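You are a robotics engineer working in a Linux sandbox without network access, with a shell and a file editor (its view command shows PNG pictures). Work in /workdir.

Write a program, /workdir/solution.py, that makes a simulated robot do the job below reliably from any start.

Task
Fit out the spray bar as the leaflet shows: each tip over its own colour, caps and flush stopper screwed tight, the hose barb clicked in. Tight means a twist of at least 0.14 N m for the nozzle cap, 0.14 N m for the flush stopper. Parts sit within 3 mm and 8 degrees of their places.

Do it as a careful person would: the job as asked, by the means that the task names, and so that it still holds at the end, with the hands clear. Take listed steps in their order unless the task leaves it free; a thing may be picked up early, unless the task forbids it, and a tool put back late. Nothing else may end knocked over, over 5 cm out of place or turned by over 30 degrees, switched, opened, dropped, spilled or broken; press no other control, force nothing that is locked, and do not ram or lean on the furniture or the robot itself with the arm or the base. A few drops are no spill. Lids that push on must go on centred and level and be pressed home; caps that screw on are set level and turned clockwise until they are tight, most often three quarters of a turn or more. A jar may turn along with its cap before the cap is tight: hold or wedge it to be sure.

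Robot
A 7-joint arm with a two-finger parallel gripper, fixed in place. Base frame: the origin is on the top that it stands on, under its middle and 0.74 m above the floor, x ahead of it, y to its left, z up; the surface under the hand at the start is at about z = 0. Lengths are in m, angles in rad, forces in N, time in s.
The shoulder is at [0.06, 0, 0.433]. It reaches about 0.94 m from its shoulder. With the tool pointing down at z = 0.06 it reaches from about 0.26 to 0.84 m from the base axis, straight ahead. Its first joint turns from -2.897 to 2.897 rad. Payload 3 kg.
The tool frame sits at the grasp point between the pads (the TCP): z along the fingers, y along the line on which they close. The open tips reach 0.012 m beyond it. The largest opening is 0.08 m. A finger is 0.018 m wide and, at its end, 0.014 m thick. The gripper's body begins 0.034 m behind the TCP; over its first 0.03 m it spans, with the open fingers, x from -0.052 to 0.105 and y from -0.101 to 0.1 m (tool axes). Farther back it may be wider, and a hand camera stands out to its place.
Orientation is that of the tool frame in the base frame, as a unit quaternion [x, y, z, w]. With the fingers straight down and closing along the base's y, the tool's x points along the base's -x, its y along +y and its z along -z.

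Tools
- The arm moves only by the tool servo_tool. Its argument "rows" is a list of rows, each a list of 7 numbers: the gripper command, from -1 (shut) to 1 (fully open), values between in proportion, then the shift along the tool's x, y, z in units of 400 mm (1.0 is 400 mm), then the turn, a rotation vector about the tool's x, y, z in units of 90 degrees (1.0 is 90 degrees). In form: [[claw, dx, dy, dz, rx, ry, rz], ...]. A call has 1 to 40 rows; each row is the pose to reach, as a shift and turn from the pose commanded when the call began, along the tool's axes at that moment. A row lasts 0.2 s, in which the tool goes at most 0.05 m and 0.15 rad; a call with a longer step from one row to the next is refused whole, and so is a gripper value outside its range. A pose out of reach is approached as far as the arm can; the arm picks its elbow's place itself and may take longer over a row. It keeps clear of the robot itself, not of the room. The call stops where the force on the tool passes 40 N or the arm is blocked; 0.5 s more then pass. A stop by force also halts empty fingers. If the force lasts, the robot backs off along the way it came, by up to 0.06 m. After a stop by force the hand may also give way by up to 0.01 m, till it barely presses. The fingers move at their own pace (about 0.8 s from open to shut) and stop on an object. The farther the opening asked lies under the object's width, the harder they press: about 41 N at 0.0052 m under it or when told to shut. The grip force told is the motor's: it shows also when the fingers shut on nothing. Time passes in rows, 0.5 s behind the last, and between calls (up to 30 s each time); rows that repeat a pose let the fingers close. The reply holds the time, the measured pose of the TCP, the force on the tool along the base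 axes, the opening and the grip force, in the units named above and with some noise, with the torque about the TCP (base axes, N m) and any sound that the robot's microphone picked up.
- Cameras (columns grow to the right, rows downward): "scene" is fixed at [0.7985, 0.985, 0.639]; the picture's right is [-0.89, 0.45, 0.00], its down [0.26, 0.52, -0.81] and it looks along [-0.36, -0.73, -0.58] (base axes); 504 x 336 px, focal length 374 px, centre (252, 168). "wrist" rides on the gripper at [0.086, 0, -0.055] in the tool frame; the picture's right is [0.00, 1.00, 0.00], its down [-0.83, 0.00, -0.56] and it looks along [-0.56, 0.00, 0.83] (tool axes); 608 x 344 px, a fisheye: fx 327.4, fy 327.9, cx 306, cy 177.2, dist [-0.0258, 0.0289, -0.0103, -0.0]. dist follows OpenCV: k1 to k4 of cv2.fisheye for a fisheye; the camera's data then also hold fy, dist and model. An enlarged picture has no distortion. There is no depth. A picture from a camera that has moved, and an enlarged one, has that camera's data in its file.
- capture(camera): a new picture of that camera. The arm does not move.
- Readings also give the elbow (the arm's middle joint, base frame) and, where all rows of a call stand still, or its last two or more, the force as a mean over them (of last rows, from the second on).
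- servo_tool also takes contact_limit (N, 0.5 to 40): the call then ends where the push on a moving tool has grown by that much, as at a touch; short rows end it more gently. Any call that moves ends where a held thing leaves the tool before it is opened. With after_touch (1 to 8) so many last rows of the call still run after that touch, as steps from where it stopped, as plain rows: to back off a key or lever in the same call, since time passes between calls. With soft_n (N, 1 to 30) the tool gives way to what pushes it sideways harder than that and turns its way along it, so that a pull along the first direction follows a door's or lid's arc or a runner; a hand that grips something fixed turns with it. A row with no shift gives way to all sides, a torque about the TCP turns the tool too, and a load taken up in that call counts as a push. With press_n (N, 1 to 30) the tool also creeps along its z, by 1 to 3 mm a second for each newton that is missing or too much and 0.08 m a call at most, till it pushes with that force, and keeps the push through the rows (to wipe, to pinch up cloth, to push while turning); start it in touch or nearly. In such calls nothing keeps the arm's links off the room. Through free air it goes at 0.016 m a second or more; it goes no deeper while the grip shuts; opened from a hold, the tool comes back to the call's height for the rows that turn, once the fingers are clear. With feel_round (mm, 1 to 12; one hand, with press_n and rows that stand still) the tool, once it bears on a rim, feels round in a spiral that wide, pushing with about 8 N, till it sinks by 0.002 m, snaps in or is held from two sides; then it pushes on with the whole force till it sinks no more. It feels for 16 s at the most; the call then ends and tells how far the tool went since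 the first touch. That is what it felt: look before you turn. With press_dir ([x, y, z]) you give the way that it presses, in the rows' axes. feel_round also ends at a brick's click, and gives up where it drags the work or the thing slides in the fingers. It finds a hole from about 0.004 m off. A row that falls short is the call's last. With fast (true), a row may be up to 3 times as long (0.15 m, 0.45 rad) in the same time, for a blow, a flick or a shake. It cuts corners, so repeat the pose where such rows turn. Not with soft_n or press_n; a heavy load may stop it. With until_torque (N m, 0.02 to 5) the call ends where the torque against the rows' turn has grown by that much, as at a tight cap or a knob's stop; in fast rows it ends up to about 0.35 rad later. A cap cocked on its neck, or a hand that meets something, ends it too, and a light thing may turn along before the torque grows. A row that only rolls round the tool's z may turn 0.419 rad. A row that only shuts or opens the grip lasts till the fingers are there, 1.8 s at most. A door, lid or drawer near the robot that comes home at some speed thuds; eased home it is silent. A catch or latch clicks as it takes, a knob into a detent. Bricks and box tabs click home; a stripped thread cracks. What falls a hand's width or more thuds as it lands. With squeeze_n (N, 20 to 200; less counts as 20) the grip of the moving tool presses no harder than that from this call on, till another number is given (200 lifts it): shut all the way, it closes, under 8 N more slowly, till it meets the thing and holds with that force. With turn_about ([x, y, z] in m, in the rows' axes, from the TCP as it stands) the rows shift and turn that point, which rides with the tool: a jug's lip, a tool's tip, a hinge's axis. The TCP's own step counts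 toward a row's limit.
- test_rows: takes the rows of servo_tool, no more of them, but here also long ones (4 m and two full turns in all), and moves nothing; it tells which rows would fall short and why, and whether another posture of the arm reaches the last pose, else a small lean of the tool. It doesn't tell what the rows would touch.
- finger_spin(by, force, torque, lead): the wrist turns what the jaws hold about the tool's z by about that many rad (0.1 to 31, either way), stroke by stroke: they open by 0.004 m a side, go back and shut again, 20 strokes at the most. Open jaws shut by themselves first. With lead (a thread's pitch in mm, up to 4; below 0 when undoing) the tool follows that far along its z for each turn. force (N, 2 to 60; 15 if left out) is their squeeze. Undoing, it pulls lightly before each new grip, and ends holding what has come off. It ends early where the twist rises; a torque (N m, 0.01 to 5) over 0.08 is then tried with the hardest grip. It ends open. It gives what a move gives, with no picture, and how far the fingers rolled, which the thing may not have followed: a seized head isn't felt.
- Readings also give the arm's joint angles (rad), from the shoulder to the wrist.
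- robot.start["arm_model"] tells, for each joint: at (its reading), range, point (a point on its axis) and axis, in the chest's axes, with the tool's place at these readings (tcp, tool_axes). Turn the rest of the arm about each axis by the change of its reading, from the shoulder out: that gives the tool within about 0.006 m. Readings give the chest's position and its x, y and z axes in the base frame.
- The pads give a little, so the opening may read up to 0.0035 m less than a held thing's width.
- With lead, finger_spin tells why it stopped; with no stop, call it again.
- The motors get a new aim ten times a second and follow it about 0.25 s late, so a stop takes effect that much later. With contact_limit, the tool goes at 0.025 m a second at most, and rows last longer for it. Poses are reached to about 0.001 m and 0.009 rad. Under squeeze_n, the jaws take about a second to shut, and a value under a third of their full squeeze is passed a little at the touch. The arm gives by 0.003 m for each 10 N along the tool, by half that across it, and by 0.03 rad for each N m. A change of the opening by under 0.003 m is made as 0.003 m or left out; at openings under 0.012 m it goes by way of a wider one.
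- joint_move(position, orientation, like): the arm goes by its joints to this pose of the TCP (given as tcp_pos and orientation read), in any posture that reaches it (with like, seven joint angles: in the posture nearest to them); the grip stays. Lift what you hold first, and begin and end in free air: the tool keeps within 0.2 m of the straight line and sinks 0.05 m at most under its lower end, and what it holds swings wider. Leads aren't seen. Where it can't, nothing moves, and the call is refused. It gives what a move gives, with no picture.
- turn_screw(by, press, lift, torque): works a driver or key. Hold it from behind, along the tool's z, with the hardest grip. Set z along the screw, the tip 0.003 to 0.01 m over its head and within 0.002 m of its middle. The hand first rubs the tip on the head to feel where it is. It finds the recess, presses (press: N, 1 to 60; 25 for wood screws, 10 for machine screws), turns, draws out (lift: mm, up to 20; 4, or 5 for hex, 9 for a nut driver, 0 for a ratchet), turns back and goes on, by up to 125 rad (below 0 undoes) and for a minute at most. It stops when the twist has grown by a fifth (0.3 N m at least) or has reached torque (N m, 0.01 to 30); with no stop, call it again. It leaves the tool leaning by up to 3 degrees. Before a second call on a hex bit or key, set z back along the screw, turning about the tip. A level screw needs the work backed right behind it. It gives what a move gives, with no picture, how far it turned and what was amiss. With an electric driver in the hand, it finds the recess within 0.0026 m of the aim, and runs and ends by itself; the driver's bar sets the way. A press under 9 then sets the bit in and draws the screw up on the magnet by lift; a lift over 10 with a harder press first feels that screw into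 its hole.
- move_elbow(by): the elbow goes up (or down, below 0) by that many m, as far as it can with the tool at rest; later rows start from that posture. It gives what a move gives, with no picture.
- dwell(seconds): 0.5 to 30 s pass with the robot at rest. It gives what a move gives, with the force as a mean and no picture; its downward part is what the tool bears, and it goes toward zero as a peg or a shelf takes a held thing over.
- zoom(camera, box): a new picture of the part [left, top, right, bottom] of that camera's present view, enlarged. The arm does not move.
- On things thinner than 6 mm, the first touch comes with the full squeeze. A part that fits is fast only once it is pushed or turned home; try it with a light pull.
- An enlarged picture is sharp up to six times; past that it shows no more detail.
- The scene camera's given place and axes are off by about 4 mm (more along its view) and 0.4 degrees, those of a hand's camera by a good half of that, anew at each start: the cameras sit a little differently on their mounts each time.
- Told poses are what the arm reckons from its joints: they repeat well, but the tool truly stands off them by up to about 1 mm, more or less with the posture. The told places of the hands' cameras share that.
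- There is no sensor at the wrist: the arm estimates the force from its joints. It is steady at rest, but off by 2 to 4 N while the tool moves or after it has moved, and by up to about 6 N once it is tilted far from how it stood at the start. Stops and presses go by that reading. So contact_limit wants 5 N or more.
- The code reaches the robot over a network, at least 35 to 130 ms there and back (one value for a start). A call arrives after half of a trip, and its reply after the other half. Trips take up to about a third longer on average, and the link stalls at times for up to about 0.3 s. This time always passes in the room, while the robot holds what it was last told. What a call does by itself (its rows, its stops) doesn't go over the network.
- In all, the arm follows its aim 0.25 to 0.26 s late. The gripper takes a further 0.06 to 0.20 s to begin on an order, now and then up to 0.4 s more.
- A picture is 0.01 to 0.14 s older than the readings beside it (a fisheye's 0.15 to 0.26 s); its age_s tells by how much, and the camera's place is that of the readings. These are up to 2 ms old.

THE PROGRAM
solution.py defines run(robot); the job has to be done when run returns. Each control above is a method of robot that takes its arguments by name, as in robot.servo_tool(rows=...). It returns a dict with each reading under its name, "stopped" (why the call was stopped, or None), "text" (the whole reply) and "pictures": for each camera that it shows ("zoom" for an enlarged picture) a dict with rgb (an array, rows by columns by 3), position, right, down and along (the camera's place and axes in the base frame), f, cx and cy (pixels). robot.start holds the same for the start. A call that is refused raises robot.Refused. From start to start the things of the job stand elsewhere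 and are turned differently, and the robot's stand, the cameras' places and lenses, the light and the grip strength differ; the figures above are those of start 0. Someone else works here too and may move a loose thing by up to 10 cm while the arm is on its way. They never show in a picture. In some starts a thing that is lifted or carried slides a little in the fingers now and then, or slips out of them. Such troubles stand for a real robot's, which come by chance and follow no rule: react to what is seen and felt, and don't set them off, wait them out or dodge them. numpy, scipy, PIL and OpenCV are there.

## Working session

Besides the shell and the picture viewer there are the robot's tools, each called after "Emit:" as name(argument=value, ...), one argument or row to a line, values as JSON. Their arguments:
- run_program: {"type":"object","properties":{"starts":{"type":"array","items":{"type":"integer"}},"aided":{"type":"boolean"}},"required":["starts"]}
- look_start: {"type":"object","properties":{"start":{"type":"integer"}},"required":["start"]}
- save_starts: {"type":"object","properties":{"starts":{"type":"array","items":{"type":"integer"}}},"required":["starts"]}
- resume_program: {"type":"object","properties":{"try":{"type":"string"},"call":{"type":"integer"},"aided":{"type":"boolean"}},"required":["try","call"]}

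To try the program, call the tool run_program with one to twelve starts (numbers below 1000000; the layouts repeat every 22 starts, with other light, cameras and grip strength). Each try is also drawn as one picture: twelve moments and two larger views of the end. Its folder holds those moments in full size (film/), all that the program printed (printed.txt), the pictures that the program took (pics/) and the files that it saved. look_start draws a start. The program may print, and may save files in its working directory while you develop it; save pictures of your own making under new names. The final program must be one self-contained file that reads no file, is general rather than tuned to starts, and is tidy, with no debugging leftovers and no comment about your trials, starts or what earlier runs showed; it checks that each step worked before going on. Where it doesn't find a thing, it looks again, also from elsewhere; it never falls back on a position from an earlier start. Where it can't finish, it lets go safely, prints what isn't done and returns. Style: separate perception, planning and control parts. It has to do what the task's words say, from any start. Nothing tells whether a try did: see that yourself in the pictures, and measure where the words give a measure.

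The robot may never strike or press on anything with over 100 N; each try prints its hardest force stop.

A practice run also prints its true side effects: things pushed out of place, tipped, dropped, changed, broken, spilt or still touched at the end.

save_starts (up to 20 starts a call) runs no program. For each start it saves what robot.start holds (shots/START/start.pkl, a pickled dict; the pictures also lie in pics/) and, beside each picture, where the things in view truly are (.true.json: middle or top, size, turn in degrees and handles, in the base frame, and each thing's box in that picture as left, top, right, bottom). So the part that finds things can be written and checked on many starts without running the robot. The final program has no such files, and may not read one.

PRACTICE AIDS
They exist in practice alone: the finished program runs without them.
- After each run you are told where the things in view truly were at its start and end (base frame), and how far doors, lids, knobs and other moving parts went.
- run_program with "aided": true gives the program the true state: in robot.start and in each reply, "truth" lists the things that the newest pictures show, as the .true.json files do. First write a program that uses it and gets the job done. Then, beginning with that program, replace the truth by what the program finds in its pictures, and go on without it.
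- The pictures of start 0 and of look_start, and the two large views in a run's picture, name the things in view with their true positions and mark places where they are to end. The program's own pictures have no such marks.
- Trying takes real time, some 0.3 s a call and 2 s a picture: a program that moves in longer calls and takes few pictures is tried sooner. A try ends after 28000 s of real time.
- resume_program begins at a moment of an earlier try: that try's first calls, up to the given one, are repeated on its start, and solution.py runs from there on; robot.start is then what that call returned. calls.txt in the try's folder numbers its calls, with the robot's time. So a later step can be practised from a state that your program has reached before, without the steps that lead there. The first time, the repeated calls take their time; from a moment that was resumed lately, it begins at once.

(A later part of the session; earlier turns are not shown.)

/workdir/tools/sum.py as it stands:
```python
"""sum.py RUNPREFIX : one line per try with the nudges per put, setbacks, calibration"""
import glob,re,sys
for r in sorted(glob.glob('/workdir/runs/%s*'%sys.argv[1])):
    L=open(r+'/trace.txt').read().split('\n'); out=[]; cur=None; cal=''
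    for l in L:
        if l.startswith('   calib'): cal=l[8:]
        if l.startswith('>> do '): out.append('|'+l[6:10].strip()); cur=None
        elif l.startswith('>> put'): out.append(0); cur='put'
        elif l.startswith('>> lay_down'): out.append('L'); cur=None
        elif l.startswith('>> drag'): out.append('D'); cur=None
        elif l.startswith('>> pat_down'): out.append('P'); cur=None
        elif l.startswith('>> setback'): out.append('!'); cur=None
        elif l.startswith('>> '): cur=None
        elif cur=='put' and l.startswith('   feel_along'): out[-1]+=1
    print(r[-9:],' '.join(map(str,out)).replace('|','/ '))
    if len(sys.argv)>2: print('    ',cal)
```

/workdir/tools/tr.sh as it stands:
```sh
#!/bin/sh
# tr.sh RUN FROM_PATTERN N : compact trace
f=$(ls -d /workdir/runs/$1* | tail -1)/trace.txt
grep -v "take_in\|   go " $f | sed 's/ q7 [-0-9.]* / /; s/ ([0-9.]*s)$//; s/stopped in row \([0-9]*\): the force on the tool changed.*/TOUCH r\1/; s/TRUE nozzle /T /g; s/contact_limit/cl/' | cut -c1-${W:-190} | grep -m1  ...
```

```bash
cd /workdir && python3 tools/sum.py 024 c; W=200 tools/tr.sh 024_start100 ">> do " 62; grep -n "40 N\|passed" runs/024_start100/trace.txt | cut -c1-300
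```

```text
_start100 / flus D D L 1 / hose L 1
      16 24 bar [ 499.8 -114.9   -0.4] -45.03 mount [-1.2  1.5  0.7] [-1.3 -1.2 -0.2] joints [-0.  -0.4 -0.3  0.5  0.1  0.3  0.4] res 0.25 0.50
_start105 / cap D 1 / hose 0 ! 1
      16 23 bar [ 449.9 -215.    -0.4] 44.94 mount [-1.4  0.3  3.5] [-0.1 -2.3  2.1] joints [ 0.  -1.1  0.6 -0.   0.  -0.1  0.1] res 0.25 0.55
>> do flush stopper FLUSH
     #48 joint 0  t98 [ 261.7 -389.6  146.4] F [0.1, 2.1, -1.0] Mz -0.02 gap 80.0 qerr0.04 
     #49 joint 0  t99 [ 261.6 -389.1   96.4] F [0.8, 0.7, 1.7] Mz 0.2 gap 80.0 qerr0.02 
     #50 view 21
     #51 joint 0  t102 [ 232.1 -350.3  199.5] F [-0.6, 0.2, 0.3] Mz -0.06 gap 80.0 qerr0.01 
     #52 joint 0  t105 [ 255.1 -380.8   94.3] F [-1.2, -0.8, 1.0] Mz 0.11 gap 80.0 qerr0.17 
     #53 view 22
   examine <flush stopper [ 258.2 -385.5    9.6] fl0.9 tilt114 yaw-36 m0.83> -> <flush stopper [ 258.7 -384.6    8.3] fl-0.4 tilt114 yaw-37 m0.91>
>> drag <flush stopper [ 258.7 -384.6    8.3] fl-0.4 tilt114 yaw-37 m0.91> generator
     #54 servo 1  t115 [ 255.2 -380.7   94.1] F [-1.6, -1.0, 1.4] Mz 0.06 gap 0.0  
     #55 joint 0  t120 [ 296.5 -339.6   83.4] F [1.1, 1.9, 0.7] Mz 0.01 gap 0.0 qerr0.03 
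     #57 servo 25 {'cl': 7} t125 [ 260.2 -376.6   36.3] F [0.0, 1.2, 1.4] Mz 0.07 gap 0.0  
     #58 servo 5 {'cl': 7} t127 [ 258.6 -377.9   36.4] F [0.6, 1.4, 1.2] Mz 0.03 gap 0.0  
   feel_along [[ 296.9 -339.6   83.6] [ 296.9 -339.6   36.6] [ 258.  -378.5   36.6]] 0.0030 -> 0.0000
     #59 servo 4 {'cl': 5} t128 [ 258.7 -377.8   36.4] F [0.7, 1.4, 1.1] Mz 0.03 gap 0.0  
     #60 servo 7 {'cl': 5} t130 [ 258.4 -379.1   33.5] F [-0.3, 0.7, 2.2] Mz 0.14 gap 0.0  ['TOUCH r6
   feel_along [[ 258.  -378.5   36.6] [ 258.  -378.5   29.6]] -> 0.0041
     #61 servo 28 {'press_n': 7, 'press_dir': [-0.49999999999999994, -0.0, 0.8660254037844387]} t136 [ 289.1 -348.5   15.2] F [-0.6, 2.2, 3.1] Mz 0.19 gap 0.0  ['stops so far: 1, the hardest at 40 N',
     #62 servo 3  t137 [ 296.7 -339.8   36.8] F [-0.5, -0.6, 0.2] Mz 0.05 gap 0.0  ['stops so far: 1, the hardest at 40 N']
     #63 servo 4  t138 [ 297.1 -339.1   83.1] F [0.1, 0.4, -0.1] Mz -0.02 gap 0.0  ['stops so far: 1, the hardest at 40 N']
     #64 joint 0  t140 [ 302.1 -343.4   94.4] F [-0.3, 2.5, 0.3] Mz 0.0 gap 0.0 qerr0.02 ['stops so far: 1, the hardest at 40 N']
     #65 view 23
   examine <flush stopper [ 297.6 -345.7    8.3] fl-0.4 tilt114 yaw-37 m1.00> -> None
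>> scan [ 0.2976 -0.3457  0.0083]
     #66 servo 1  t142 [ 302.1 -343.3   94.2] F [-0.2, 2.6, 0.3] Mz 0.0 gap 80.0  ['stops so far: 1, the hardest at 40 N']
     #67 joint 0  t144 [ 318.3 -310.9  265.7] F [-1.7, 0.4, -0.4] Mz 0.19 gap 80.0 qerr0.08 ['stops so far: 1, the hardest at 40 N']
     #68 view 24
     #69 joint 0  t149 [ 262.7 -390.7   91.7] F [-0.6, 0.0, 0.9] Mz 0.08 gap 80.0 qerr0.02 ['stops so far: 1, the hardest at 40 N']
     #70 view 25
     #71 joint 0  t152 [ 258.6 -390.4  199.6] F [0.0, 0.7, -1.0] Mz 0.03 gap 80.0 qerr0.01 ['stops so far: 1, the hardest at 40 N']
     #72 joint 0  t155 [ 256.7 -381.3   93.5] F [-0.4, 0.2, 1.6] Mz 0.04 gap 80.0 qerr0.24 ['stops so far: 1, the hardest at 40 N']
     #73 view 26
   examine <flush stopper [ 259.4 -386.5    6.1] fl-2.6 tilt114 yaw-36 m0.93> -> <flush stopper [ 259.2 -385.3    8.3] fl-0.4 tilt114 yaw-37 m0.86>
>> drag <flush stopper [ 259.2 -385.3    8.3] fl-0.4 tilt114 yaw-37 m0.86> generator
     #74 servo 1  t164 [ 256.5 -381.4   93.5] F [-0.3, 0.3, 1.6] Mz 0.04 gap 0.0  ['stops so far: 1, the hardest at 40 N']
     #75 joint 0  t166 [ 300.4 -337.6   81.8] F [-1.1, -0.5, 2.1] Mz 0.12 gap 0.0 qerr0.08 ['stops so far: 1, the hardest at 40 N']
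     #77 servo 25 {'cl': 7} t171 [ 263.5 -374.9   35. ] F [0.6, 1.3, 1.2] Mz 0.03 gap 0.0  ['stops so far: 1, the hardest at 40 N']
     #78 servo 5 {'cl': 7} t173 [ 261.  -376.7   34.8] F [0.7, 2.0, 1.9] Mz -0.05 gap 0.0  ['stops so far: 1, the hardest at 40 N']
   feel_along [[ 299.8 -337.9   82. ] [ 299.8 -337.9   35. ] [ 260.9 -376.8   35. ]] 0.0030 -> 0.0000
     #79 servo 4 {'cl': 5} t174 [ 261.1 -376.7   34.8] F [0.6, 2.1, 1.9] Mz -0.05 gap 0.0  ['stops so far: 1, the hardest at 40 N']
     #80 servo 7 {'cl': 5} t176 [ 260.7 -376.9   31.7] F [-0.3, 1.3, 3.0] Mz -0.01 gap 0.0  ['stops so far: 1, the hardest at 40 N', 'TOUCH r7
   feel_along [[ 260.9 -376.8   35. ] [ 260.9 -376.8   28. ]] -> 0.0038
     #81 servo 28 {'press_n': 7, 'press_dir': [-0.0, -0.0, 1.0]} t182 [ 299.9 -338.1   30.9] F [-2.6, 0.9, 6.3] Mz -0.04 gap 0.0  ['stops so far: 1, the hardest at 40 N']
     #82 servo 1  t183 [ 300.9 -338.2   32.9] F [-0.3, 0.8, 0.1] Mz -0.09 gap 0.0  ['stops so far: 1, the hardest at 40 N']
     #83 servo 5  t185 [ 299.4 -337.2   81.9] F [0.7, 0.2, -0.3] Mz -0.07 gap 0.0  ['stops so far: 1, the hardest at 40 N']
     #84 joint 0  t186 [ 294.4 -342.7   94. ] F [-0.2, 1.7, -0.1] Mz -0.13 gap 0.0 qerr0.05 ['stops so far: 1, the hardest at 40 N']
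     #85 view 27
     #86 joint 0  t192 [ 308.6 -372.7   93.8] F [1.0, 1.8, 1.0] Mz 0.01 gap 0.0 qerr0.03 ['stops so far: 1, the hardest at 40 N']
     #87 view 28
   examine <flush stopper [ 298.1 -346.4    8.3] fl-0.4 tilt114 yaw-37 m1.00> -> <flush stopper [ 304.7 -370.4    8.3] fl-0.4 tilt115 yaw-34 m0.93>
>> pick <flush stopper [ 304.7 -370.4    8.3] fl-0.4 tilt115 yaw-34 m0.93> chain
     #88 servo 1  t198 [ 308.6 -372.8   93.8] F [1.0, 1.8, 1.1] Mz 0.02 gap 24.1  ['stops so far: 1, the hardest at 40 N']
     #89 joint 0  t199 [ 291.3 -359.7   82.8] F [0.9, 0.2, 2.6] Mz 0.02 gap 24.1 qerr0.02 ['stops so far: 1, the hardest at 40 N']
     #91 view 29 TRUE flush stopper [0.305, -0.37, 0.008] tilt114 yaw56.0 z[-0.006, 0.023]
   fit [<view 29>] <flush stopper [ 305.1 -370.5    8.3] fl-0.5 tilt114 yaw-35 m1.00> moved [ 0.4 -0.1 -0. ]
     #92 servo 14 {'cl': 7} t203 [ 291.8 -359.6   30.8] F [0.2, 0.6, 2.5] Mz 0.01 gap 24.1  ['stops so far: 1, the hardest at 40 N']
     #93 servo 8 {'cl': 7} t205 [ 291.8 -360.1   23.5] F [-0.3, 1.4, 1.9] Mz 0.0 gap 24.1  ['stops so far: 1, the hardest at 40 N']
   feel_along [[ 291.3 -359.6   83.1] [ 291.3 -359.6   23.1]] -> 0.0000
     #94 servo 1 {'squeeze_n': 200} t206 [ 291.3 -359.9   23.9] F [-0.7, 1.2, 2.7] Mz 0.07 gap 9.6  ['stops so far: 1, the hardest at 40 N']
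     #95 servo 5  t208 [ 291.9 -359.3   83.4] F [0.7, 0.2, 1.1] Mz -0.09 gap 9.9  ['stops so far: 1, the hardest at 40 N']
     #96 view 30 TRUE flush stopper [0.306, -0.371, 0.068] tilt114 yaw52.0 z[0.052, 0.083]
   in hand <flush stopper [ 304.6 -371.5   68.4] fl58.9 tilt102 yaw-48 m0.93> moved [-0.3  1.4 -0.6] [  0.9 -12.    4.2]
>> lay_down [ 153.5 -315.8   58.6]
129:     #61 servo 28 {'press_n': 7, 'press_dir': [-0.49999999999999994, -0.0, 0.8660254037844387]} t136 [ 289.1 -348.5   15.2] F [-0.6, 2.2, 3.1] Mz 0.19 gap 0.0 q7 -0.229  ['stops so far: 1, the hardest at 40 N', 'stopped in row 24: the force on the tool passed its limit at 40 N (the readings are 
130:     #62 servo 3  t137 [ 296.7 -339.8   36.8] F [-0.5, -0.6, 0.2] Mz 0.05 gap 0.0 q7 -0.274  ['stops so far: 1, the hardest at 40 N'] (1.1s)
131:     #63 servo 4  t138 [ 297.1 -339.1   83.1] F [0.1, 0.4, -0.1] Mz -0.02 gap 0.0 q7 -0.396  ['stops so far: 1, the hardest at 40 N'] (1.0s)
132:     #64 joint 0  t140 [ 302.1 -343.4   94.4] F [-0.3, 2.5, 0.3] Mz 0.0 gap 0.0 q7 -0.946 qerr0.02 ['stops so far: 1, the hardest at 40 N'] (1.3s)
137:     #66 servo 1  t142 [ 302.1 -343.3   94.2] F [-0.2, 2.6, 0.3] Mz 0.0 gap 80.0 q7 -0.942  ['stops so far: 1, the hardest at 40 N'] (1.0s)
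138:     #67 joint 0  t144 [ 318.3 -310.9  265.7] F [-1.7, 0.4, -0.4] Mz 0.19 gap 80.0 q7 -0.902 qerr0.08 ['stops so far: 1, the hardest at 40 N'] (1.2s)
142:     #69 joint 0  t149 [ 262.7 -390.7   91.7] F [-0.6, 0.0, 0.9] Mz 0.08 gap 80.0 q7 -0.248 qerr0.02 ['stops so far: 1, the hardest at 40 N'] (2.4s)
145:     #71 joint 0  t152 [ 258.6 -390.4  199.6] F [0.0, 0.7, -1.0] Mz 0.03 gap 80.0 q7 -1.442 qerr0.01 ['stops so far: 1, the hardest at 40 N'] (1.9s)
146:     #72 joint 0  t155 [ 256.7 -381.3   93.5] F [-0.4, 0.2, 1.6] Mz 0.04 gap 80.0 q7 -3.164 qerr0.24 ['stops so far: 1, the hardest at 40 N'] (2.7s)
153:     #74 servo 1  t164 [ 256.5 -381.4   93.5] F [-0.3, 0.3, 1.6] Mz 0.04 gap 0.0 q7 -3.163  ['stops so far: 1, the hardest at 40 N'] (4.2s)
154:     #75 joint 0  t166 [ 300.4 -337.6   81.8] F [-1.1, -0.5, 2.1] Mz 0.12 gap 0.0 q7 -3.278 qerr0.08 ['stops so far: 1, the hardest at 40 N'] (1.5s)
156:     #77 servo 25 {'contact_limit': 7} t171 [ 263.5 -374.9   35. ] F [0.6, 1.3, 1.2] Mz 0.03 gap 0.0 q7 -3.33  ['stops so far: 1, the hardest at 40 N'] (3.1s)
157:     #78 servo 5 {'contact_limit': 7} t173 [ 261.  -376.7   34.8] F [0.7, 2.0, 1.9] Mz -0.05 gap 0.0 q7 -3.341  ['stops so far: 1, the hardest at 40 N'] (0.9s)
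159:     #79 servo 4 {'contact_limit': 5} t174 [ 261.1 -376.7   34.8] F [0.6, 2.1, 1.9] Mz -0.05 gap 0.0 q7 -3.341  ['stops so far: 1, the hardest at 40 N'] (1.2s)
160:     #80 servo 7 {'contact_limit': 5} t176 [ 260.7 -376.9   31.7] F [-0.3, 1.3, 3.0] Mz -0.01 gap 0.0 q7 -3.339  ['stops so far: 1, the hardest at 40 N', 'stopped in row 7: the force on the tool changed by as much as was asked; the commanded pose now lies on the ro'] (1.2s)
162:     #81 servo 28 {'press_n': 7, 'press_dir': [-0.0, -0.0, 1.0]} t182 [ 299.9 -338.1   30.9] F [-2.6, 0.9, 6.3] Mz -0.04 gap 0.0 q7 -3.231  ['stops so far: 1, the hardest at 40 N'] (4.8s)
163:     #82 servo 1  t183 [ 300.9 -338.2   32.9] F [-0.3, 0.8, 0.1] Mz -0.09 gap 0.0 q7 -3.229  ['stops so far: 1, the hardest at 40 N'] (1.1s)
164:     #83 servo 5  t185 [ 299.4 -337.2   81.9] F [0.7, 0.2, -0.3] Mz -0.07 gap 0.0 q7 -3.217  ['stops so far: 1, the hardest at 40 N'] (0.9s)
165:     #84 joint 0  t186 [ 294.4 -342.7   94. ] F [-0.2, 1.7, -0.1] Mz -0.13 gap 0.0 q7 -3.3 qerr0.05 ['stops so far: 1, the hardest at 40 N'] (1.0s)
168:     #86 joint 0  t192 [ 308.6 -372.7   93.8] F [1.0, 1.8, 1.0] Mz 0.01 gap 0.0 q7 -0.412 qerr0.03 ['stops so far: 1, the hardest at 40 N'] (3.3s)
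175:     #88 servo 1  t198 [ 308.6 -372.8   93.8] F [1.0, 1.8, 1.1] Mz 0.02 gap 24.1 q7 -0.414  ['stops so far: 1, the hardest at 40 N'] (3.1s)
176:     #89 joint 0  t199 [ 291.3 -359.7   82.8] F [0.9, 0.2, 2.6] Mz 0.02 gap 24.1 q7 -0.206 qerr0.02 ['stops so far: 1, the hardest at 40 N'] (1.1s)
180:     #92 servo 14 {'contact_limit': 7} t203 [ 291.8 -359.6   30.8] F [0.2, 0.6, 2.5] Mz 0.01 gap 24.1 q7 -0.208  ['stops so far: 1, the hardest at 40 N'] (2.1s)
181:     #93 servo 8 {'contact_limit': 7} t205 [ 291.8 -360.1   23.5] F [-0.3, 1.4, 1.9] Mz 0.0 gap 24.1 q7 -0.213  ['stops so far: 1, the hardest at 40 N'] (1.9s)
183:     #94 servo 1 {'squeeze_n': 200} t206 [ 291.3 -359.9   23.9] F [-0.7, 1.2, 2.7] Mz 0.07 gap 9.6 q7 -0.213  ['stops so far: 1, the hardest at 40 N'] (1.0s)
184:     #95 servo 5  t208 [ 291.9 -359.3   83.4] F [0.7, 0.2, 1.1] Mz -0.09 gap 9.9 q7 -0.213  ['stops so far: 1, the hardest at 40 N'] (1.5s)
188:     #97 joint 0  t216 [ 338.  -315.1   72.1] F [-0.3, -0.4, -0.1] Mz 0.01 gap 9.9 q7 -0.538 qerr0.00 ['stops so far: 1, the hardest at 40 N'] (6.5s)
190:     #99 servo 11 {'contact_limit': 7} t219 [ 338.1 -314.9   34.2] F [0.5, 0.3, 3.0] Mz 0.0 gap 9.9 q7 -0.525  ['stops so far: 1, the hardest at 40 N'] (2.5s)
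191:     #100 servo 8 {'contact_limit': 7} t222 [ 338.1 -314.4   26.8] F [1.1, 0.0, 3.5] Mz 0.04 gap 9.9 q7 -0.518  ['stops so far: 1, the hardest at 40 N'] (1.8s)
193:     #101 servo 1  t222 [ 338.1 -314.6   25.9] F [1.8, 0.2, 2.4] Mz 0.05 gap 17.7 q7 -0.518  ['stops so far: 1, the hardest at 40 N'] (0.7s)
194:     #102 servo 5  t224 [ 337.5 -314.4   71.3] F [0.4, -1.1, -0.5] Mz 0.06 gap 17.7 q7 -0.536  ['stops so far: 1, the hardest at 40 N'] (0.9s)
195:     #103 joint 0  t225 [ 357.2 -315.7   94.4] F [-0.8, 1.3, 1.0] Mz -0.03 gap 17.7 q7 -0.478 qerr0.01 ['stops so far: 1, the hardest at 40 N'] (0.8s)
198:     #105 joint 0  t229 [ 349.4 -316.4   93.2] F [1.6, 1.7, 0.7] Mz 0.03 gap 17.7 q7 1.117 qerr0.06 ['stops so far: 1, the hardest at 40 N'] (2.1s)
205:     #107 servo 1  t237 [ 349.6 -316.3   93.2] F [1.6, 1.7, 0.7] Mz 0.03 gap 41.8 q7 1.117  ['stops so far: 1, the hardest at 40 N'] (3.6s)
206:     #108 joint 0  t244 [ 361.8 -312.3   74.2] F [0.8, 1.1, 0.7] Mz 0.0 gap 41.8 q7 -3.466 qerr0.03 ['stops so far: 1, the hardest at 40 N'] (4.3s)
210:     #111 servo 14 {'contact_limit': 7} t248 [ 361.9 -312.5   22.5] F [0.4, 0.0, 2.6] Mz 0.08 gap 41.8 q7 -3.416  ['stops so far: 1, the hardest at 40 N'] (1.9s)
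211:     #112 servo 8 {'contact_limit': 7} t250 [ 362.9 -312.7   15. ] F [-0.9, 0.1, 4.2] Mz -0.05 gap 41.8 q7 -3.407  ['stops so far: 1, the hardest at 40 N'] (1.2s)
213:     #113 servo 1 {'squeeze_n': 200} t251 [ 362.5 -312.2   15. ] F [-0.2, 1.0, 6.0] Mz -0.03 gap 28.7 q7 -3.405  ['stops so far: 1, the hardest at 40 N'] (0.8s)
214:     #114 servo 5  t253 [ 362.  -312.1   73.4] F [-0.3, 0.1, 0.0] Mz -0.12 gap 28.7 q7 -3.466  ['stops so far: 1, the hardest at 40 N'] (1.6s)
218:     #116 joint 0  t257 [ 193.7 -372.9  379.9] F [0.6, 0.3, 0.2] Mz -0.06 gap 28.7 q7 -1.997 qerr0.02 ['stops so far: 1, the hardest at 40 N'] (3.8s)
219:     #117 joint 0  t261 [ 160.1 -309.6  123.5] F [1.0, 0.3, 0.8] Mz 0.07 gap 28.7 q7 0.136 qerr0.04 ['stops so far: 1, the hardest at 40 N'] (3.9s)
223:     #120 servo 11 {'contact_limit': 9} t264 [ 160.5 -309.6   84.1] F [-0.7, -0.2, 0.5] Mz 0.2 gap 28.7 q7 0.175  ['stops so far: 1, the hardest at 40 N'] (2.4s)
224:     #121 servo 11 {'contact_limit': 9} t267 [ 160.3 -309.4   77.2] F [0.3, -0.6, 1.0] Mz 0.04 gap 28.7 q7 0.18  ['stops so far: 1, the hardest at 40 N', 'stopped in row 10: the force on the tool changed by as much as was asked; the commanded pose now lies on the r'] (2.3s)
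226:     #122 servo 1  t268 [ 160.1 -308.8   77.2] F [0.3, -0.7, 0.7] Mz -0.01 gap 36.8 q7 0.176  ['stops so far: 1, the hardest at 40 N'] (0.7s)
227:     #123 servo 5  t270 [ 160.3 -308.7  123.1] F [-0.7, -0.2, -1.5] Mz 0.06 gap 36.8 q7 0.126  ['stops so far: 1, the hardest at 40 N'] (1.0s)
233:     #125 servo 1  t271 [ 160.6 -308.8  122.8] F [-0.9, 0.0, -1.2] Mz 0.09 gap 43.8 q7 0.126  ['stops so far: 1, the hardest at 40 N'] (0.7s)
234:     #126 joint 0  t273 [ 160.4 -308.3  243.4] F [-0.3, 0.3, -1.8] Mz 0.18 gap 43.8 q7 -0.086 qerr0.03 ['stops so far: 1, the hardest at 40 N'] (0.9s)
235:     #127 joint 0  t276 [ 153.7 -315.8  130.9] F [-0.7, 1.2, 0.0] Mz -0.06 gap 43.8 q7 -0.442 qerr0.08 ['stops so far: 1, the hardest at 40 N'] (1.8s)
237:     #129 servo 11 {'contact_limit': 7} t278 [ 153.3 -316.3   93.8] F [-0.3, -0.7, 3.9] Mz -0.06 gap 43.8 q7 -0.44  ['stops so far: 1, the hardest at 40 N'] (1.6s)
238:     #130 servo 8 {'contact_limit': 7} t281 [ 154.3 -316.    85.9] F [0.0, 0.4, 1.4] Mz -0.08 gap 43.8 q7 -0.438  ['stops so far: 1, the hardest at 40 N'] (1.2s)
240:     #131 servo 9  t283 [ 154.1 -316.1   85.9] F [0.5, -1.0, 1.9] Mz -0.11 gap 43.8 q7 -2.557  ['stops so far: 1, the hardest at 40 N'] (1.4s)
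241:     #132 servo 1  t284 [ 154.3 -315.8   85.9] F [-0.3, -1.6, 1.9] Mz -0.02 gap 43.8 q7 -2.55  ['stops so far: 1, the hardest at 40 N'] (0.5s)
242:     #133 servo 1 {'squeeze_n': 200} t286 [ 153.8 -316.3   85.9] F [-1.6, -3.1, 2.4] Mz -0.13 gap 4.9 q7 -2.552  ['stops so far: 1, the hardest at 40 N'] (1.4s)
243:     #134 servo 16 {'until_torque': 0.35, 'press_n': 5} t292 [ 153.5 -315.8   84.8] F [-5.3, 0.8, 4.9] Mz 0.0 gap 4.9 q7 -0.469  ['stops so far: 1, the hardest at 40 N'] (7.2s)
245:     #135 servo 1  t293 [ 153.4 -315.8   84.7] F [-1.0, 0.1, 1.7] Mz -0.02 gap 44.1 q7 -0.469  ['stops so far: 1, the hardest at 40 N'] (1.6s)
246:     #136 servo 9  t296 [ 154.8 -315.6   83.9] F [2.0, -0.6, 1.9] Mz 0.02 gap 44.1 q7 -2.51  ['stops so far: 1, the hardest at 40 N'] (1.5s)
247:     #137 servo 1  t296 [ 154.5 -315.6   83.7] F [2.5, -0.9, 1.6] Mz 0.05 gap 44.1 q7 -2.506  ['stops so far: 1, the hardest at 40 N'] (0.5s)
248:     #138 servo 1 {'squeeze_n': 200} t298 [ 154.  -315.9   83.8] F [0.6, -1.3, 1.8] Mz 0.08 gap 5.2 q7 -2.506  ['stops so far: 1, the hardest at 40 N'] (1.5s)
249:     #139 servo 16 {'until_torque': 0.35} t302 [ 153.6 -315.8   83. ] F [-5.4, 0.6, 2.1] Mz 0.01 gap 5.2 q7 -0.408  ['stops so far: 1, the hardest at 40 N'] (4.2s)
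251:     #140 servo 1  t303 [ 154.7 -316.    83.1] F [0.6, 0.3, 0.6] Mz -0.1 gap 44.1 q7 -0.41  ['stops so far: 1, the hardest at 40 N'] (1.0s)
252:     #141 servo 9  t306 [ 153.5 -316.1   83.1] F [-0.2, 0.8, 0.6] Mz -0.08 gap 44.1 q7 -2.548  ['stops so far: 1, the hardest at 40 N'] (1.8s)
253:     #142 servo 1  t307 [ 153.9 -316.1   83.2] F [0.1, 0.6, 1.0] Mz -0.08 gap 44.1 q7 -2.541  ['stops so far: 1, the hardest at 40 N'] (0.5s)
254:     #143 servo 1 {'squeeze_n': 200} t308 [ 153.8 -316.2   83.2] F [-0.5, 0.0, 1.7] Mz -0.08 gap 5.2 q7 -2.534  ['stops so far: 1, the hardest at 40 N'] (0.9s)
255:     #144 servo 16 {'until_torque': 0.35} t312 [ 153.3 -315.8   82.2] F [-5.1, -0.2, 1.0] Mz 0.04 gap 5.2 q7 -0.442  ['stops so far: 1, the hardest at 40 N'] (5.4s)
257:     #145 servo 1  t313 [ 154.3 -315.9   82.2] F [-1.5, -0.5, 0.7] Mz 0.08 gap 44.1 q7 -0.445  ['stops so far: 1, the hardest at 40 N'] (1.0s)
258:     #146 servo 9  t316 [ 154.8 -315.5   81.9] F [-1.3, -0.6, 1.0] Mz -0.05 gap 44.1 q7 -2.482  ['stops so far: 1, the hardest at 40 N'] (1.6s)
259:     #147 servo 1  t317 [ 152.9 -315.6   83. ] F [-0.8, 0.5, 1.5] Mz -0.04 gap 44.1 q7 -2.487  ['stops so far: 1, the hardest at 40 N'] (0.5s)
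260:     #148 servo 1 {'squeeze_n': 200} t318 [ 152.8 -315.3   82.7] F [0.9, 1.2, 2.1] Mz -0.03 gap 5.2 q7 -2.496  ['stops so far: 1, the hardest at 40 N'] (1.1s)
261:     #149 servo 16 {'until_torque': 0.35} t322 [ 154.2 -316.8   82.1] F [4.4, 1.0, 1.6] Mz -0.12 gap 5.2 q7 -0.417  ['stops so far: 1, the hardest at 40 N'] (5.8s)
263:     #150 servo 1  t323 [ 154.2 -316.8   82.1] F [-0.5, 0.1, 1.5] Mz -0.11 gap 44.1 q7 -0.417  ['stops so far: 1, the hardest at 40 N'] (1.2s)
264:     #151 servo 9  t326 [ 152.8 -316.2   80.9] F [0.8, -0.9, 1.9] Mz -0.06 gap 44.1 q7 -2.487  ['stops so far: 1, the hardest at 40 N'] (1.4s)
265:     #152 servo 1  t326 [ 152.8 -316.2   81. ] F [0.9, -0.5, 1.6] Mz -0.03 gap 44.1 q7 -2.482  ['stops so far: 1, the hardest at 40 N'] (0.9s)
266:     #153 servo 1 {'squeeze_n': 200} t328 [ 153.3 -315.7   81. ] F [1.6, 1.6, 3.0] Mz -0.02 gap 5.2 q7 -2.482  ['stops so far: 1, the hardest at 40 N'] (1.0s)
267:     #154 servo 16 {'until_torque': 0.35} t332 [ 153.7 -316.5   80.5] F [5.4, -0.2, 2.3] Mz -0.15 gap 5.2 q7 -0.363  ['stops so far: 1, the hardest at 40 N'] (6.6s)
269:     #155 servo 1  t334 [ 153.7 -316.5   80.4] F [-0.1, 0.4, 3.1] Mz -0.11 gap 44.1 q7 -0.36  ['stops so far: 1, the hardest at 40 N'] (1.5s)
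270:     #156 servo 9  t336 [ 152.7 -316.8   80.5] F [0.1, 1.2, 1.8] Mz 0.08 gap 44.1 q7 -2.492  ['stops so far: 1, the hardest at 40 N'] (1.4s)
271:     #157 servo 1  t337 [ 154.  -315.5   80.5] F [-0.5, 1.2, 0.5] Mz 0.08 gap 44.1 q7 -2.454  ['stops so far: 1, the hardest at 40 N'] (0.5s)
272:     #158 servo 1 {'squeeze_n': 200} t338 [ 153.5 -315.9   80.4] F [-2.0, -0.8, 0.1] Mz 0.05 gap 5.2 q7 -2.454  ['stops so far: 1, the hardest at 40 N'] (0.9s)
273:     #159 servo 16 {'until_torque': 0.35} t342 [ 153.6 -316.3   79.8] F [1.3, -0.5, 2.7] Mz 0.12 gap 5.2 q7 -0.354  ['stops so far: 1, the hardest at 40 N', 'stopped in row 16: the torque grew by the amount asked; the commanded pose is now the measured one'] (6.9s)
274:     #160 servo 12 {'until_torque': 0.35} t343 [ 153.6 -316.3   79.8] F [0.4, 1.3, 1.0] Mz 0.27 gap 5.2 q7 -0.353  ['stops so far: 1, the hardest at 40 N', 'stopped in row 2: the torque grew by the amount asked; the commanded pose is now the measured one'] (1.0s)
276:     #161 servo 1  t344 [ 153.6 -316.2   79.8] F [-0.5, 0.9, 1.3] Mz 0.07 gap 44.4 q7 -0.347  ['stops so far: 1, the hardest at 40 N'] (1.4s)
277:     #162 servo 4  t346 [ 153.4 -315.5  124.4] F [-0.5, 0.7, -0.8] Mz -0.04 gap 44.4 q7 -0.354  ['stops so far: 1, the hardest at 40 N'] (0.9s)
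283:     #164 joint 0  t349 [ 257.7 -464.    95.1] F [-2.0, 1.5, 1.7] Mz -0.11 gap 44.4 q7 -1.833 qerr0.02 ['stops so far: 1, the hardest at 40 N'] (1.9s)
286:     #166 joint 0  t354 [ 250.4 -451.1  140. ] F [0.2, -0.6, 0.5] Mz 0.01 gap 44.4 q7 0.173 qerr0.02 ['stops so far: 1, the hardest at 40 N'] (2.4s)
293:     #168 servo 1  t363 [ 250.3 -451.1  139.9] F [0.3, -0.5, 0.5] Mz 0.01 gap 44.4 q7 0.171  ['stops so far: 1, the hardest at 40 N'] (4.1s)
294:     #169 joint 0  t364 [ 250.6 -476.3   77.8] F [0.8, 0.3, 1.8] Mz -0.02 gap 44.4 q7 0.813 qerr0.01 ['stops so far: 1, the hardest at 40 N'] (1.5s)
298:     #172 servo 14 {'contact_limit': 7} t368 [ 250.5 -479.    26.1] F [-0.8, 0.5, 2.2] Mz 0.0 gap 44.4 q7 0.782  ['stops so far: 1, the hardest at 40 N'] (2.0s)
299:     #173 servo 8 {'contact_limit': 7} t370 [ 250.5 -478.9   17.5] F [-0.7, 0.7, 2.9] Mz -0.08 gap 44.4 q7 0.777  ['stops so far: 1, the hardest at 40 N'] (1.2s)
301:     #174 servo 1 {'squeeze_n': 200} t372 [ 250.5 -478.9   17.3] F [-0.7, 0.7, 3.0] Mz -0.09 gap 31.9 q7 0.777  ['stops so far: 1, the hardest at 40 N'] (1.3s)
302:     #175 servo 5  t374 [ 250.3 -478.3   77.5] F [-0.9, -0.7, -0.9] Mz -0.02 gap 31.9 q7 0.803  ['stops so far: 1, the hardest at 40 N'] (1.5s)
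306:     #177 joint 0  t378 [ 250.6 -478.   127.7] F [-0.1, 0.4, -0.8] Mz -0.07 gap 31.9 q7 0.848 qerr0.01 ['stops so far: 1, the hardest at 40 N'] (3.9s)
307:     #178 joint 0  t380 [ 389.4 -364.5   64. ] F [-1.5, -1.5, 2.8] Mz -0.06 gap 31.9 q7 0.983 qerr0.04 ['stops so far: 1, the hardest at 40 N'] (1.3s)
309:     #180 servo 11 {'contact_limit': 7} t383 [ 389.7 -364.8   26.7] F [0.8, 0.8, 2.6] Mz -0.02 gap 31.9 q7 0.953  ['stops so far: 1, the hardest at 40 N'] (2.6s)
310:     #181 servo 8 {'contact_limit': 7} t385 [ 388.5 -364.9   19. ] F [0.4, 0.3, 2.7] Mz -0.04 gap 31.9 q7 0.946  ['stops so far: 1, the hardest at 40 N'] (2.3s)
312:     #182 servo 1  t386 [ 388.5 -365.    19.1] F [-0.1, -0.1, 2.6] Mz -0.05 gap 40.0 q7 0.942  ['stops so far: 1, the hardest at 40 N'] (0.9s)
313:     #183 servo 5  t388 [ 388.8 -364.3   64. ] F [1.0, 1.6, 0.4] Mz -0.25 gap 40.0 q7 0.967  ['stops so far: 1, the hardest at 40 N'] (1.1s)
314:     #184 joint 0  t389 [ 388.1 -357.1   94.8] F [-1.3, 0.1, -0.4] Mz -0.2 gap 40.0 q7 1.086 qerr0.03 ['stops so far: 1, the hardest at 40 N'] (1.1s)
317:     #186 joint 0  t394 [ 403.9 -350.8   93.5] F [0.1, -0.2, 1.3] Mz -0.06 gap 40.0 q7 -0.869 qerr0.01 ['stops so far: 1, the hardest at 40 N'] (2.4s)
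324:     #188 servo 1  t399 [ 403.9 -350.9   93.6] F [0.1, -0.3, 1.2] Mz -0.06 gap 29.9 q7 -0.867  ['stops so far: 1, the hardest at 40 N'] (3.0s)
325:     #189 joint 0  t402 [ 397.8 -348.3   75. ] F [-0.5, 1.0, 1.7] Mz -0.12 gap 29.9 q7 -2.724 qerr0.02 ['stops so far: 1, the hardest at 40 N'] (2.2s)
329:     #192 servo 14 {'contact_limit': 7} t406 [ 398.  -348.1   22.3] F [0.8, 0.2, 2.2] Mz -0.09 gap 29.9 q7 -2.721  ['stops so far: 1, the hardest at 40 N'] (2.1s)
330:     #193 servo 8 {'contact_limit': 7} t409 [ 397.5 -347.5   14.6] F [0.0, -0.4, 2.6] Mz -0.08 gap 29.9 q7 -2.721  ['stops so far: 1, the hardest at 40 N'] (1.2s)
332:     #194 servo 1 {'squeeze_n': 200} t410 [ 398.  -347.7   14.7] F [-0.1, -0.5, 2.4] Mz 0.05 gap 16.5 q7 -2.719  ['stops so far: 1, the hardest at 40 N'] (0.8s)
333:     #195 servo 5  t411 [ 397.6 -347.5   75.1] F [-0.1, 0.5, 0.3] Mz -0.04 gap 16.5 q7 -2.704  ['stops so far: 1, the hardest at 40 N'] (1.6s)
337:     #197 joint 0  t414 [ 388.6 -459.3  200. ] F [-1.0, 2.6, 0.4] Mz -0.08 gap 16.5 q7 -1.799 qerr0.01 ['stops so far: 1, the hardest at 40 N'] (2.5s)
338:     #198 joint 0  t418 [ 396.5 -550.6  118.3] F [-1.3, 0.6, -1.2] Mz 0.21 gap 16.5 q7 -0.646 qerr0.05 ['stops so far: 1, the hardest at 40 N'] (3.6s)
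342:     #201 servo 9 {'contact_limit': 15} t420 [ 396.3 -550.3   88.3] F [-0.1, 0.0, 1.3] Mz 0.12 gap 16.5 q7 -0.644  ['stops so far: 1, the hardest at 40 N'] (2.4s)
343:     #202 servo 14 {'contact_limit': 15} t424 [ 396.1 -550.8   72.3] F [0.1, -0.4, 4.9] Mz -0.16 gap 16.5 q7 -0.642  ['stops so far: 1, the hardest at 40 N'] (3.2s)
345:     #203 servo 1  t425 [ 396.1 -550.7   71.1] F [-0.1, -0.7, 0.7] Mz -0.01 gap 24.4 q7 -0.642  ['stops so far: 1, the hardest at 40 N'] (1.0s)
346:     #204 servo 5  t427 [ 395.5 -550.5  115.8] F [0.4, -0.4, -0.6] Mz -0.11 gap 24.4 q7 -0.641  ['stops so far: 1, the hardest at 40 N'] (1.5s)
352:     #206 servo 1  t428 [ 395.6 -550.6  115.9] F [0.5, -0.5, -0.5] Mz -0.17 gap 24.4 q7 -0.641  ['stops so far: 1, the hardest at 40 N'] (0.7s)
353:     #207 joint 0  t430 [ 390.2 -553.4  371.8] F [-0.7, -0.2, 0.1] Mz 0.1 gap 24.4 q7 0.014 qerr0.02 ['stops so far: 1, the hardest at 40 N'] (1.9s)
354:     #208 joint 0  t432 [ 391.4 -553.5  132.1] F [-0.6, 0.4, 3.2] Mz -0.01 gap 24.4 q7 -0.007 qerr0.04 ['stops so far: 1, the hardest at 40 N'] (1.0s)
356:     #210 servo 11 {'contact_limit': 7} t435 [ 390.5 -553.7   94.4] F [-0.2, -0.1, 3.2] Mz 0.09 gap 24.4 q7 0.003  ['stops so far: 1, the hardest at 40 N'] (1.9s)
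357:     #211 servo 8 {'contact_limit': 7} t437 [ 392.1 -553.6   87.1] F [-0.4, 0.6, 2.4] Mz -0.04 gap 24.4 q7 0.012  ['stops so far: 1, the hardest at 40 N'] (1.4s)
359:     #212 servo 1 {'squeeze_n': 200} t438 [ 392.  -553.6   86.8] F [-0.4, 0.7, 2.4] Mz -0.03 gap 7.8 q7 0.012  ['stops so far: 1, the hardest at 40 N'] (1.1s)
360:     #213 servo 26 {'contact_limit': 30} t442 [ 391.9 -554.3   85.4] F [-1.1, 0.9, 3.6] Mz 0.07 gap 7.8 q7 0.009  ['heard: snap', 'stops so far: 1, the hardest at 40 N', 'stopped in row 18: the force on the tool changed by as much as was asked; the commanded pose now lies on the r'] (5.2s)
361:     #214 servo 1  t443 [ 391.9 -554.3   85.4] F [1.6, -2.1, 3.3] Mz 0.04 gap 7.8 q7 0.003  ['stops so far: 1, the hardest at 40 N'] (1.2s)
362:     #215 servo 1  t444 [ 391.3 -552.    85.4] F [-0.2, 0.5, 2.2] Mz -0.05 gap 25.8 q7 0.005  ['stops so far: 1, the hardest at 40 N'] (0.9s)
363:     #216 servo 5  t446 [ 391.4 -553.7  132.3] F [-0.2, 0.1, 0.5] Mz 0.07 gap 25.8 q7 0.009  ['stops so far: 1, the hardest at 40 N'] (1.1s)
368:     #218 servo 4 {'contact_limit': 15} t448 [ 391.2 -553.8  170.2] F [-0.1, 1.2, 0.3] Mz -0.04 gap 25.8 q7 0.005  ['stops so far: 1, the hardest at 40 N'] (1.5s)
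```

```bash
cd /workdir && W=200 tools/tr.sh 024_start105 ">> do " 24;  W=220 tools/tr.sh 024_start105 ">> do hose" 75
```

```text
>> do cap first nozzle
     #50 joint 0  t117 [414.  150.3 146.9] F [0.4, 0.5, -0.1] Mz -0.01 gap 79.7 qerr0.02 
     #51 joint 0  t118 [414.3 151.2  97.1] F [-0.5, -0.6, 0.6] Mz 0.03 gap 79.7 qerr0.01 
     #52 view 21
     #53 joint 0  t122 [396.3 139.1 380.1] F [1.1, 0.4, -1.3] Mz -0.1 gap 79.7 qerr0.01 
     #54 joint 0  t125 [410.6 145.5  97.3] F [2.0, -0.2, 0.9] Mz -0.02 gap 79.7 qerr0.13 
     #55 view 22
   examine <cap [412.  146.8  10.9] fl0.9 tilt0 yaw45 m0.93> -> <cap [413.1 149.3   9.7] fl-0.4 tilt0 yaw44 m0.91>
>> drag <cap [413.1 149.3   9.7] fl-0.4 tilt0 yaw44 m0.91> generator
     #56 servo 1  t150 [410.7 145.4  97.3] F [1.9, -0.1, 1.0] Mz 0.0 gap 0.0  
     #57 joint 0  t152 [382.1 203.5  82. ] F [1.1, -0.7, 0.1] Mz -0.13 gap 0.0 qerr0.02 
     #59 servo 25 {'cl': 7} t158 [407.4 158.7  34.9] F [-0.4, 0.4, 1.1] Mz -0.19 gap 0.0  
     #60 servo 5 {'cl': 7} t159 [409.2 155.7  34.7] F [-0.2, 1.9, 0.7] Mz -0.23 gap 0.0  
   feel_along [[381.8 204.   82.3] [381.8 204.   35.3] [409.3 156.4  35.3]] 0.0030 -> 0.0000
     #61 servo 4 {'cl': 5} t161 [409.2 155.7  34.7] F [-0.2, 1.8, 0.8] Mz -0.23 gap 0.0  
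     #62 servo 7 {'cl': 5} t162 [409.4 156.2  31.9] F [0.2, 0.8, 0.2] Mz -0.07 gap 0.0  ['TOUCH r7
   feel_along [[409.3 156.4  35.3] [409.3 156.4  28.3]] -> 0.0041
     #63 servo 28 {'press_n': 7, 'press_dir': [-0.0, -0.0, 1.0]} t169 [382.7 203.1  31.9] F [1.7, -1.6, 6.1] Mz 0.0 gap 0.0  
     #64 servo 1  t170 [381.4 203.4  32.3] F [1.2, 1.2, 0.3] Mz -0.02 gap 0.0  
     #65 servo 5  t171 [381.4 203.1  82.4] F [-0.1, 0.7, -0.7] Mz -0.04 gap 0.0  
     #66 joint 0  t173 [382.5 193.7  95.8] F [1.3, 1.1, -0.2] Mz 0.12 gap 0.0 qerr0.06 
     #67 view 23
     #68 joint 0  t179 [388.7 198.5  96.9] F [-0.6, 0.1, 0.2] Mz -0.02 gap 0.0 qerr0.02 
     #69 view 24
   examine <cap [385.6 196.9   9.7] fl-0.4 tilt0 yaw44 m1.00> -> <cap [387.9 194.    9.7] fl-0.4 tilt0 yaw44 m0.93>
>> do hose barb IN
     #120 joint 0  t268 [472.7 409.9  95.6] F [0.1, -0.5, 0.9] Mz -0.05 gap 56.3 qerr0.02 
     #121 view 30
     #122 joint 0  t273 [477.1 417.7  93.9] F [0.2, 0.6, -0.5] Mz 0.02 gap 56.3 qerr0.01 
     #123 view 31
   examine <hose barb [476.6 412.4   9.4] fl0.4 tilt90 yaw-73 m0.82> -> <hose barb [476.8 412.6   8.7] fl-0.3 tilt90 yaw-73 m0.89>
>> pick <hose barb [476.8 412.6   8.7] fl-0.3 tilt90 yaw-73 m0.89> chain
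     #124 servo 1  t278 [477.2 417.5  94.3] F [-0.2, 1.0, -0.8] Mz 0.01 gap 30.1  
     #125 joint 0  t281 [476.1 414.3  74.5] F [1.0, 1.2, -0.2] Mz -0.07 gap 30.1 qerr0.02 
     #127 view 32 TRUE hose barb [0.477, 0.412, 0.009] tilt90 yaw-73.0 z[0.0, 0.018]
   fit [<view 32>] <hose barb [476.9 412.8   8.7] fl-0.3 tilt89 yaw-73 m0.91> moved [0.1 0.2 0.1]
     #128 servo 14 {'cl': 7} t285 [476.2 414.1  22.4] F [-0.5, -0.8, 0.4] Mz -0.12 gap 30.1  
     #129 servo 8 {'cl': 7} t287 [476.7 413.7  14.3] F [0.1, 1.1, 0.9] Mz -0.04 gap 30.1  
   feel_along [[476.4 414.5  74.8] [476.4 414.5  14.8]] -> 0.0000
     #130 servo 1 {'squeeze_n': 200} t288 [476.9 413.8  14. ] F [-0.2, 0.0, 1.3] Mz -0.06 gap 16.6  
     #131 servo 5  t290 [475.8 413.9  73.2] F [0.1, 0.9, -0.2] Mz -0.05 gap 16.6  
     #132 view 33
   in hand <hose barb [474.8 417.1  64.6] fl55.2 tilt87 yaw-73 m0.61> moved [-3.   0.2  4.5] [-0.   2.5  0.2]
>> put [589.1 284.8  48.6] IN
     #133 joint 0  t293 [475.6 414.2 193.1] F [0.6, 0.8, 0.5] Mz -0.07 gap 16.6 qerr0.03 
     #134 joint 0  t294 [474.3 421.1 184.6] F [0.0, 1.2, 0.5] Mz -0.08 gap 0.0 qerr1.34 ['heard: thud', 'stopped: the held thing left the tool; the commanded pose is now the measured one']
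  ! go Setback stopped on the way: the held thing left the tool; the commanded pose is now the measured one
  ! put Setback stopped on the way: the held thing left the tool; the commanded pose is now the measured one
>> setback hose barb, IN: stopped on the way: the held thing left the tool; the commanded pose is now the measured one
>> scan [0.4743 0.4216 0.1853]
     #135 servo 1  t296 [474.9 420.4 185.2] F [0.2, 1.5, 0.1] Mz -0.1 gap 80.0  
     #136 joint 0  t299 [466.9 461.4 266.6] F [-1.3, -0.9, -1.5] Mz 0.07 gap 80.0 qerr0.02 
     #137 view 34
     #138 joint 0  t302 [465.  314.2  93.7] F [0.2, 0.5, -0.4] Mz 0.07 gap 80.0 qerr0.01 
     #139 view 35
     #140 joint 0  t306 [461.4 306.9  94.2] F [-0.8, 1.5, -0.3] Mz -0.11 gap 80.0 qerr0.01 
     #141 view 36
   examine <hose barb [461.7 311.9   7.6] fl-1.4 tilt90 yaw99 m0.92> -> <hose barb [462.  311.    8.6] fl-0.4 tilt90 yaw99 m0.92>
>> pick <hose barb [462.  311.    8.6] fl-0.4 tilt90 yaw99 m0.92> chain
     #142 servo 1  t312 [461.5 306.9  94.2] F [-0.6, 1.5, -0.2] Mz -0.11 gap 30.1  
     #143 joint 0  t313 [462.6 308.   75. ] F [-0.5, 1.1, -0.5] Mz -0.06 gap 30.1 qerr0.01 
     #145 view 37 TRUE hose barb [0.462, 0.312, 0.009] tilt90 yaw-171.0 z[-0.004, 0.022]
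   fit [<view 37>] <hose barb [462.4 311.1   8.6] fl-0.5 tilt90 yaw99 m1.00> moved [0.4 0.1 0.1]
     #146 servo 14 {'cl': 7} t317 [462.9 306.4  22.6] F [0.8, 0.3, 1.9] Mz -0.18 gap 30.1  
     #147 servo 8 {'cl': 7} t319 [463.  307.4  13.7] F [-0.3, -0.5, 0.7] Mz 0.11 gap 30.1  
   feel_along [[463.  307.5  74.6] [463.  307.5  14.6]] -> 0.0000
     #148 servo 1 {'squeeze_n': 200} t320 [463.  307.3  13.7] F [0.3, -0.1, 0.5] Mz 0.03 gap 16.6  
     #149 servo 6  t322 [462.7 307.7  73.9] F [-0.1, 0.4, 0.9] Mz 0.05 gap 16.6  
     #150 view 38
   in hand <hose barb [462.1 311.6  68.8] fl59.8 tilt90 yaw99 m0.95> moved [ 0.2  0.  -0.1] [-0.  -0.1 -0.2]
>> put [589.1 284.8  48.6] IN
     #151 joint 0  t329 [584.5 287.8 237.5] F [-2.0, -2.5, 0.2] Mz 0.45 gap 16.6 qerr0.01 
     #152 joint 0  t330 [584.  287.9 117.4] F [-1.1, -1.1, 0.7] Mz 0.4 gap 16.6 qerr0.00 
     #154 view 39
   in hand <hose barb [589.3 285.3 121.8] fl98.8 tilt1 yaw60 m0.99> moved [ 0.7 -0.   0.6] [0.  0.1 0.2]
     #155 servo 9 {'cl': 15} t333 [583.9 287.2  88. ] F [-1.1, -0.3, 1.4] Mz 0.13 gap 16.6  
     #156 servo 14 {'cl': 15} t337 [583.9 287.7  71.9] F [-1.5, 0.2, 3.7] Mz 0.21 gap 16.6  
   feel_along [[583.7 287.9 117.7] [583.7 287.9  71.2]] 0.0175 15 -> 0.0000
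     #157 servo 1  t338 [583.9 287.7  70.8] F [-0.3, -0.2, 0.3] Mz 0.16 gap 24.6  
     #158 servo 5  t340 [583.5 287.6 118. ] F [-1.3, -1.0, -1.3] Mz 0.33 gap 24.6  
>> check_seat <hose barb [589.1 284.8  71.6] fl48.6 tilt0 yaw60 m1.00> IN
     #159 view 40 T strainer [0.646, 0.229, 0.017] tilt0 yaw-58.0 z[0.0, 0.033]
   fit [<view 40>] <hose barb [588.9 284.7  72.3] fl49.3 tilt0 yaw59 m1.00> moved [-0.2 -0.1  0.7]
   sits_right <view 40> <hose barb [589.1 284.8  71.6] fl48.6 tilt0 yaw60 m1.00> Site -> <hose barb [589.1 284.8  71.6] fl48.6 tilt0 yaw59 m1.00>
>> press_home <hose barb [589.1 284.8  71.6] fl48.6 tilt0 yaw59 m1.00> IN
     #160 servo 1  t341 [583.5 287.5 117.7] F [-1.3, -1.1, -1.3] Mz 0.34 gap 24.6  
     #161 joint 0  t344 [589.  285.3 251.6] F [0.5, 0.4, -1.1] Mz -0.17 gap 24.6 qerr0.01 
     #162 joint 0  t346 [588.9 284.5 132. ] F [-0.9, 0.3, -0.2] Mz -0.03 gap 24.6 qerr0.01 
     #164 servo 11 {'cl': 7} t349 [589.  284.5  94.1] F [0.4, 0.0, -0.3] Mz -0.14 gap 24.6  
     #165 servo 8 {'cl': 7} t351 [588.6 283.9  85.1] F [0.0, -0.2, 1.8] Mz -0.17 gap 24.6  
   feel_along [[589.1 284.8 131.6] [589.1 284.8  86.6]] -> 0.0000
     #166 servo 1 {'squeeze_n': 200} t352 [589.3 283.7  85.8] F [-0.2, -0.3, -0.4] Mz -0.05 gap 8.0  
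     #167 servo 25 {'cl': 30} t356 [589.5 284.2  84.3] F [-0.6, -0.7, 1.2] Mz -0.07 gap 8.0  ['heard: snap', 'TOUCH r17
     #168 servo 1  t357 [589.5 284.1  84.3] F [4.1, 0.5, 1.0] Mz -0.07 gap 8.0  
     #169 servo 1  t358 [588.4 283.9  85.3] F [1.1, 1.1, 0.0] Mz -0.07 gap 25.9  
     #170 servo 5  t360 [588.3 283.5 130.9] F [-0.2, 1.2, -0.8] Mz -0.1 gap 25.9  
>> check_seat <hose barb [589.1 284.8  70.6] fl47.6 tilt0 yaw0 m1.00> IN
     #171 view 41 TRUE hose barb [0.589, 0.285, 0.071] tilt0 yaw15.0 z[0.048, 0.094]
   fit [<view 41>] <hose barb [588.7 284.6  71.1] fl48.0 tilt1 yaw-2 m1.00> moved [-0.4 -0.2  0.5]
   sits_right <view 41> <hose barb [589.1 284.8  70.6] fl47.6 tilt0 yaw0 m1.00> Site -> <hose barb [589.1 284.8  70.6] fl47.6 tilt0 yaw-2 m1.00>
     #172 servo 4 {'cl': 15} t362 [587.6 283.5 169.6] F [-0.6, 0.9, -0.8] Mz 0.08 gap 25.9  
```

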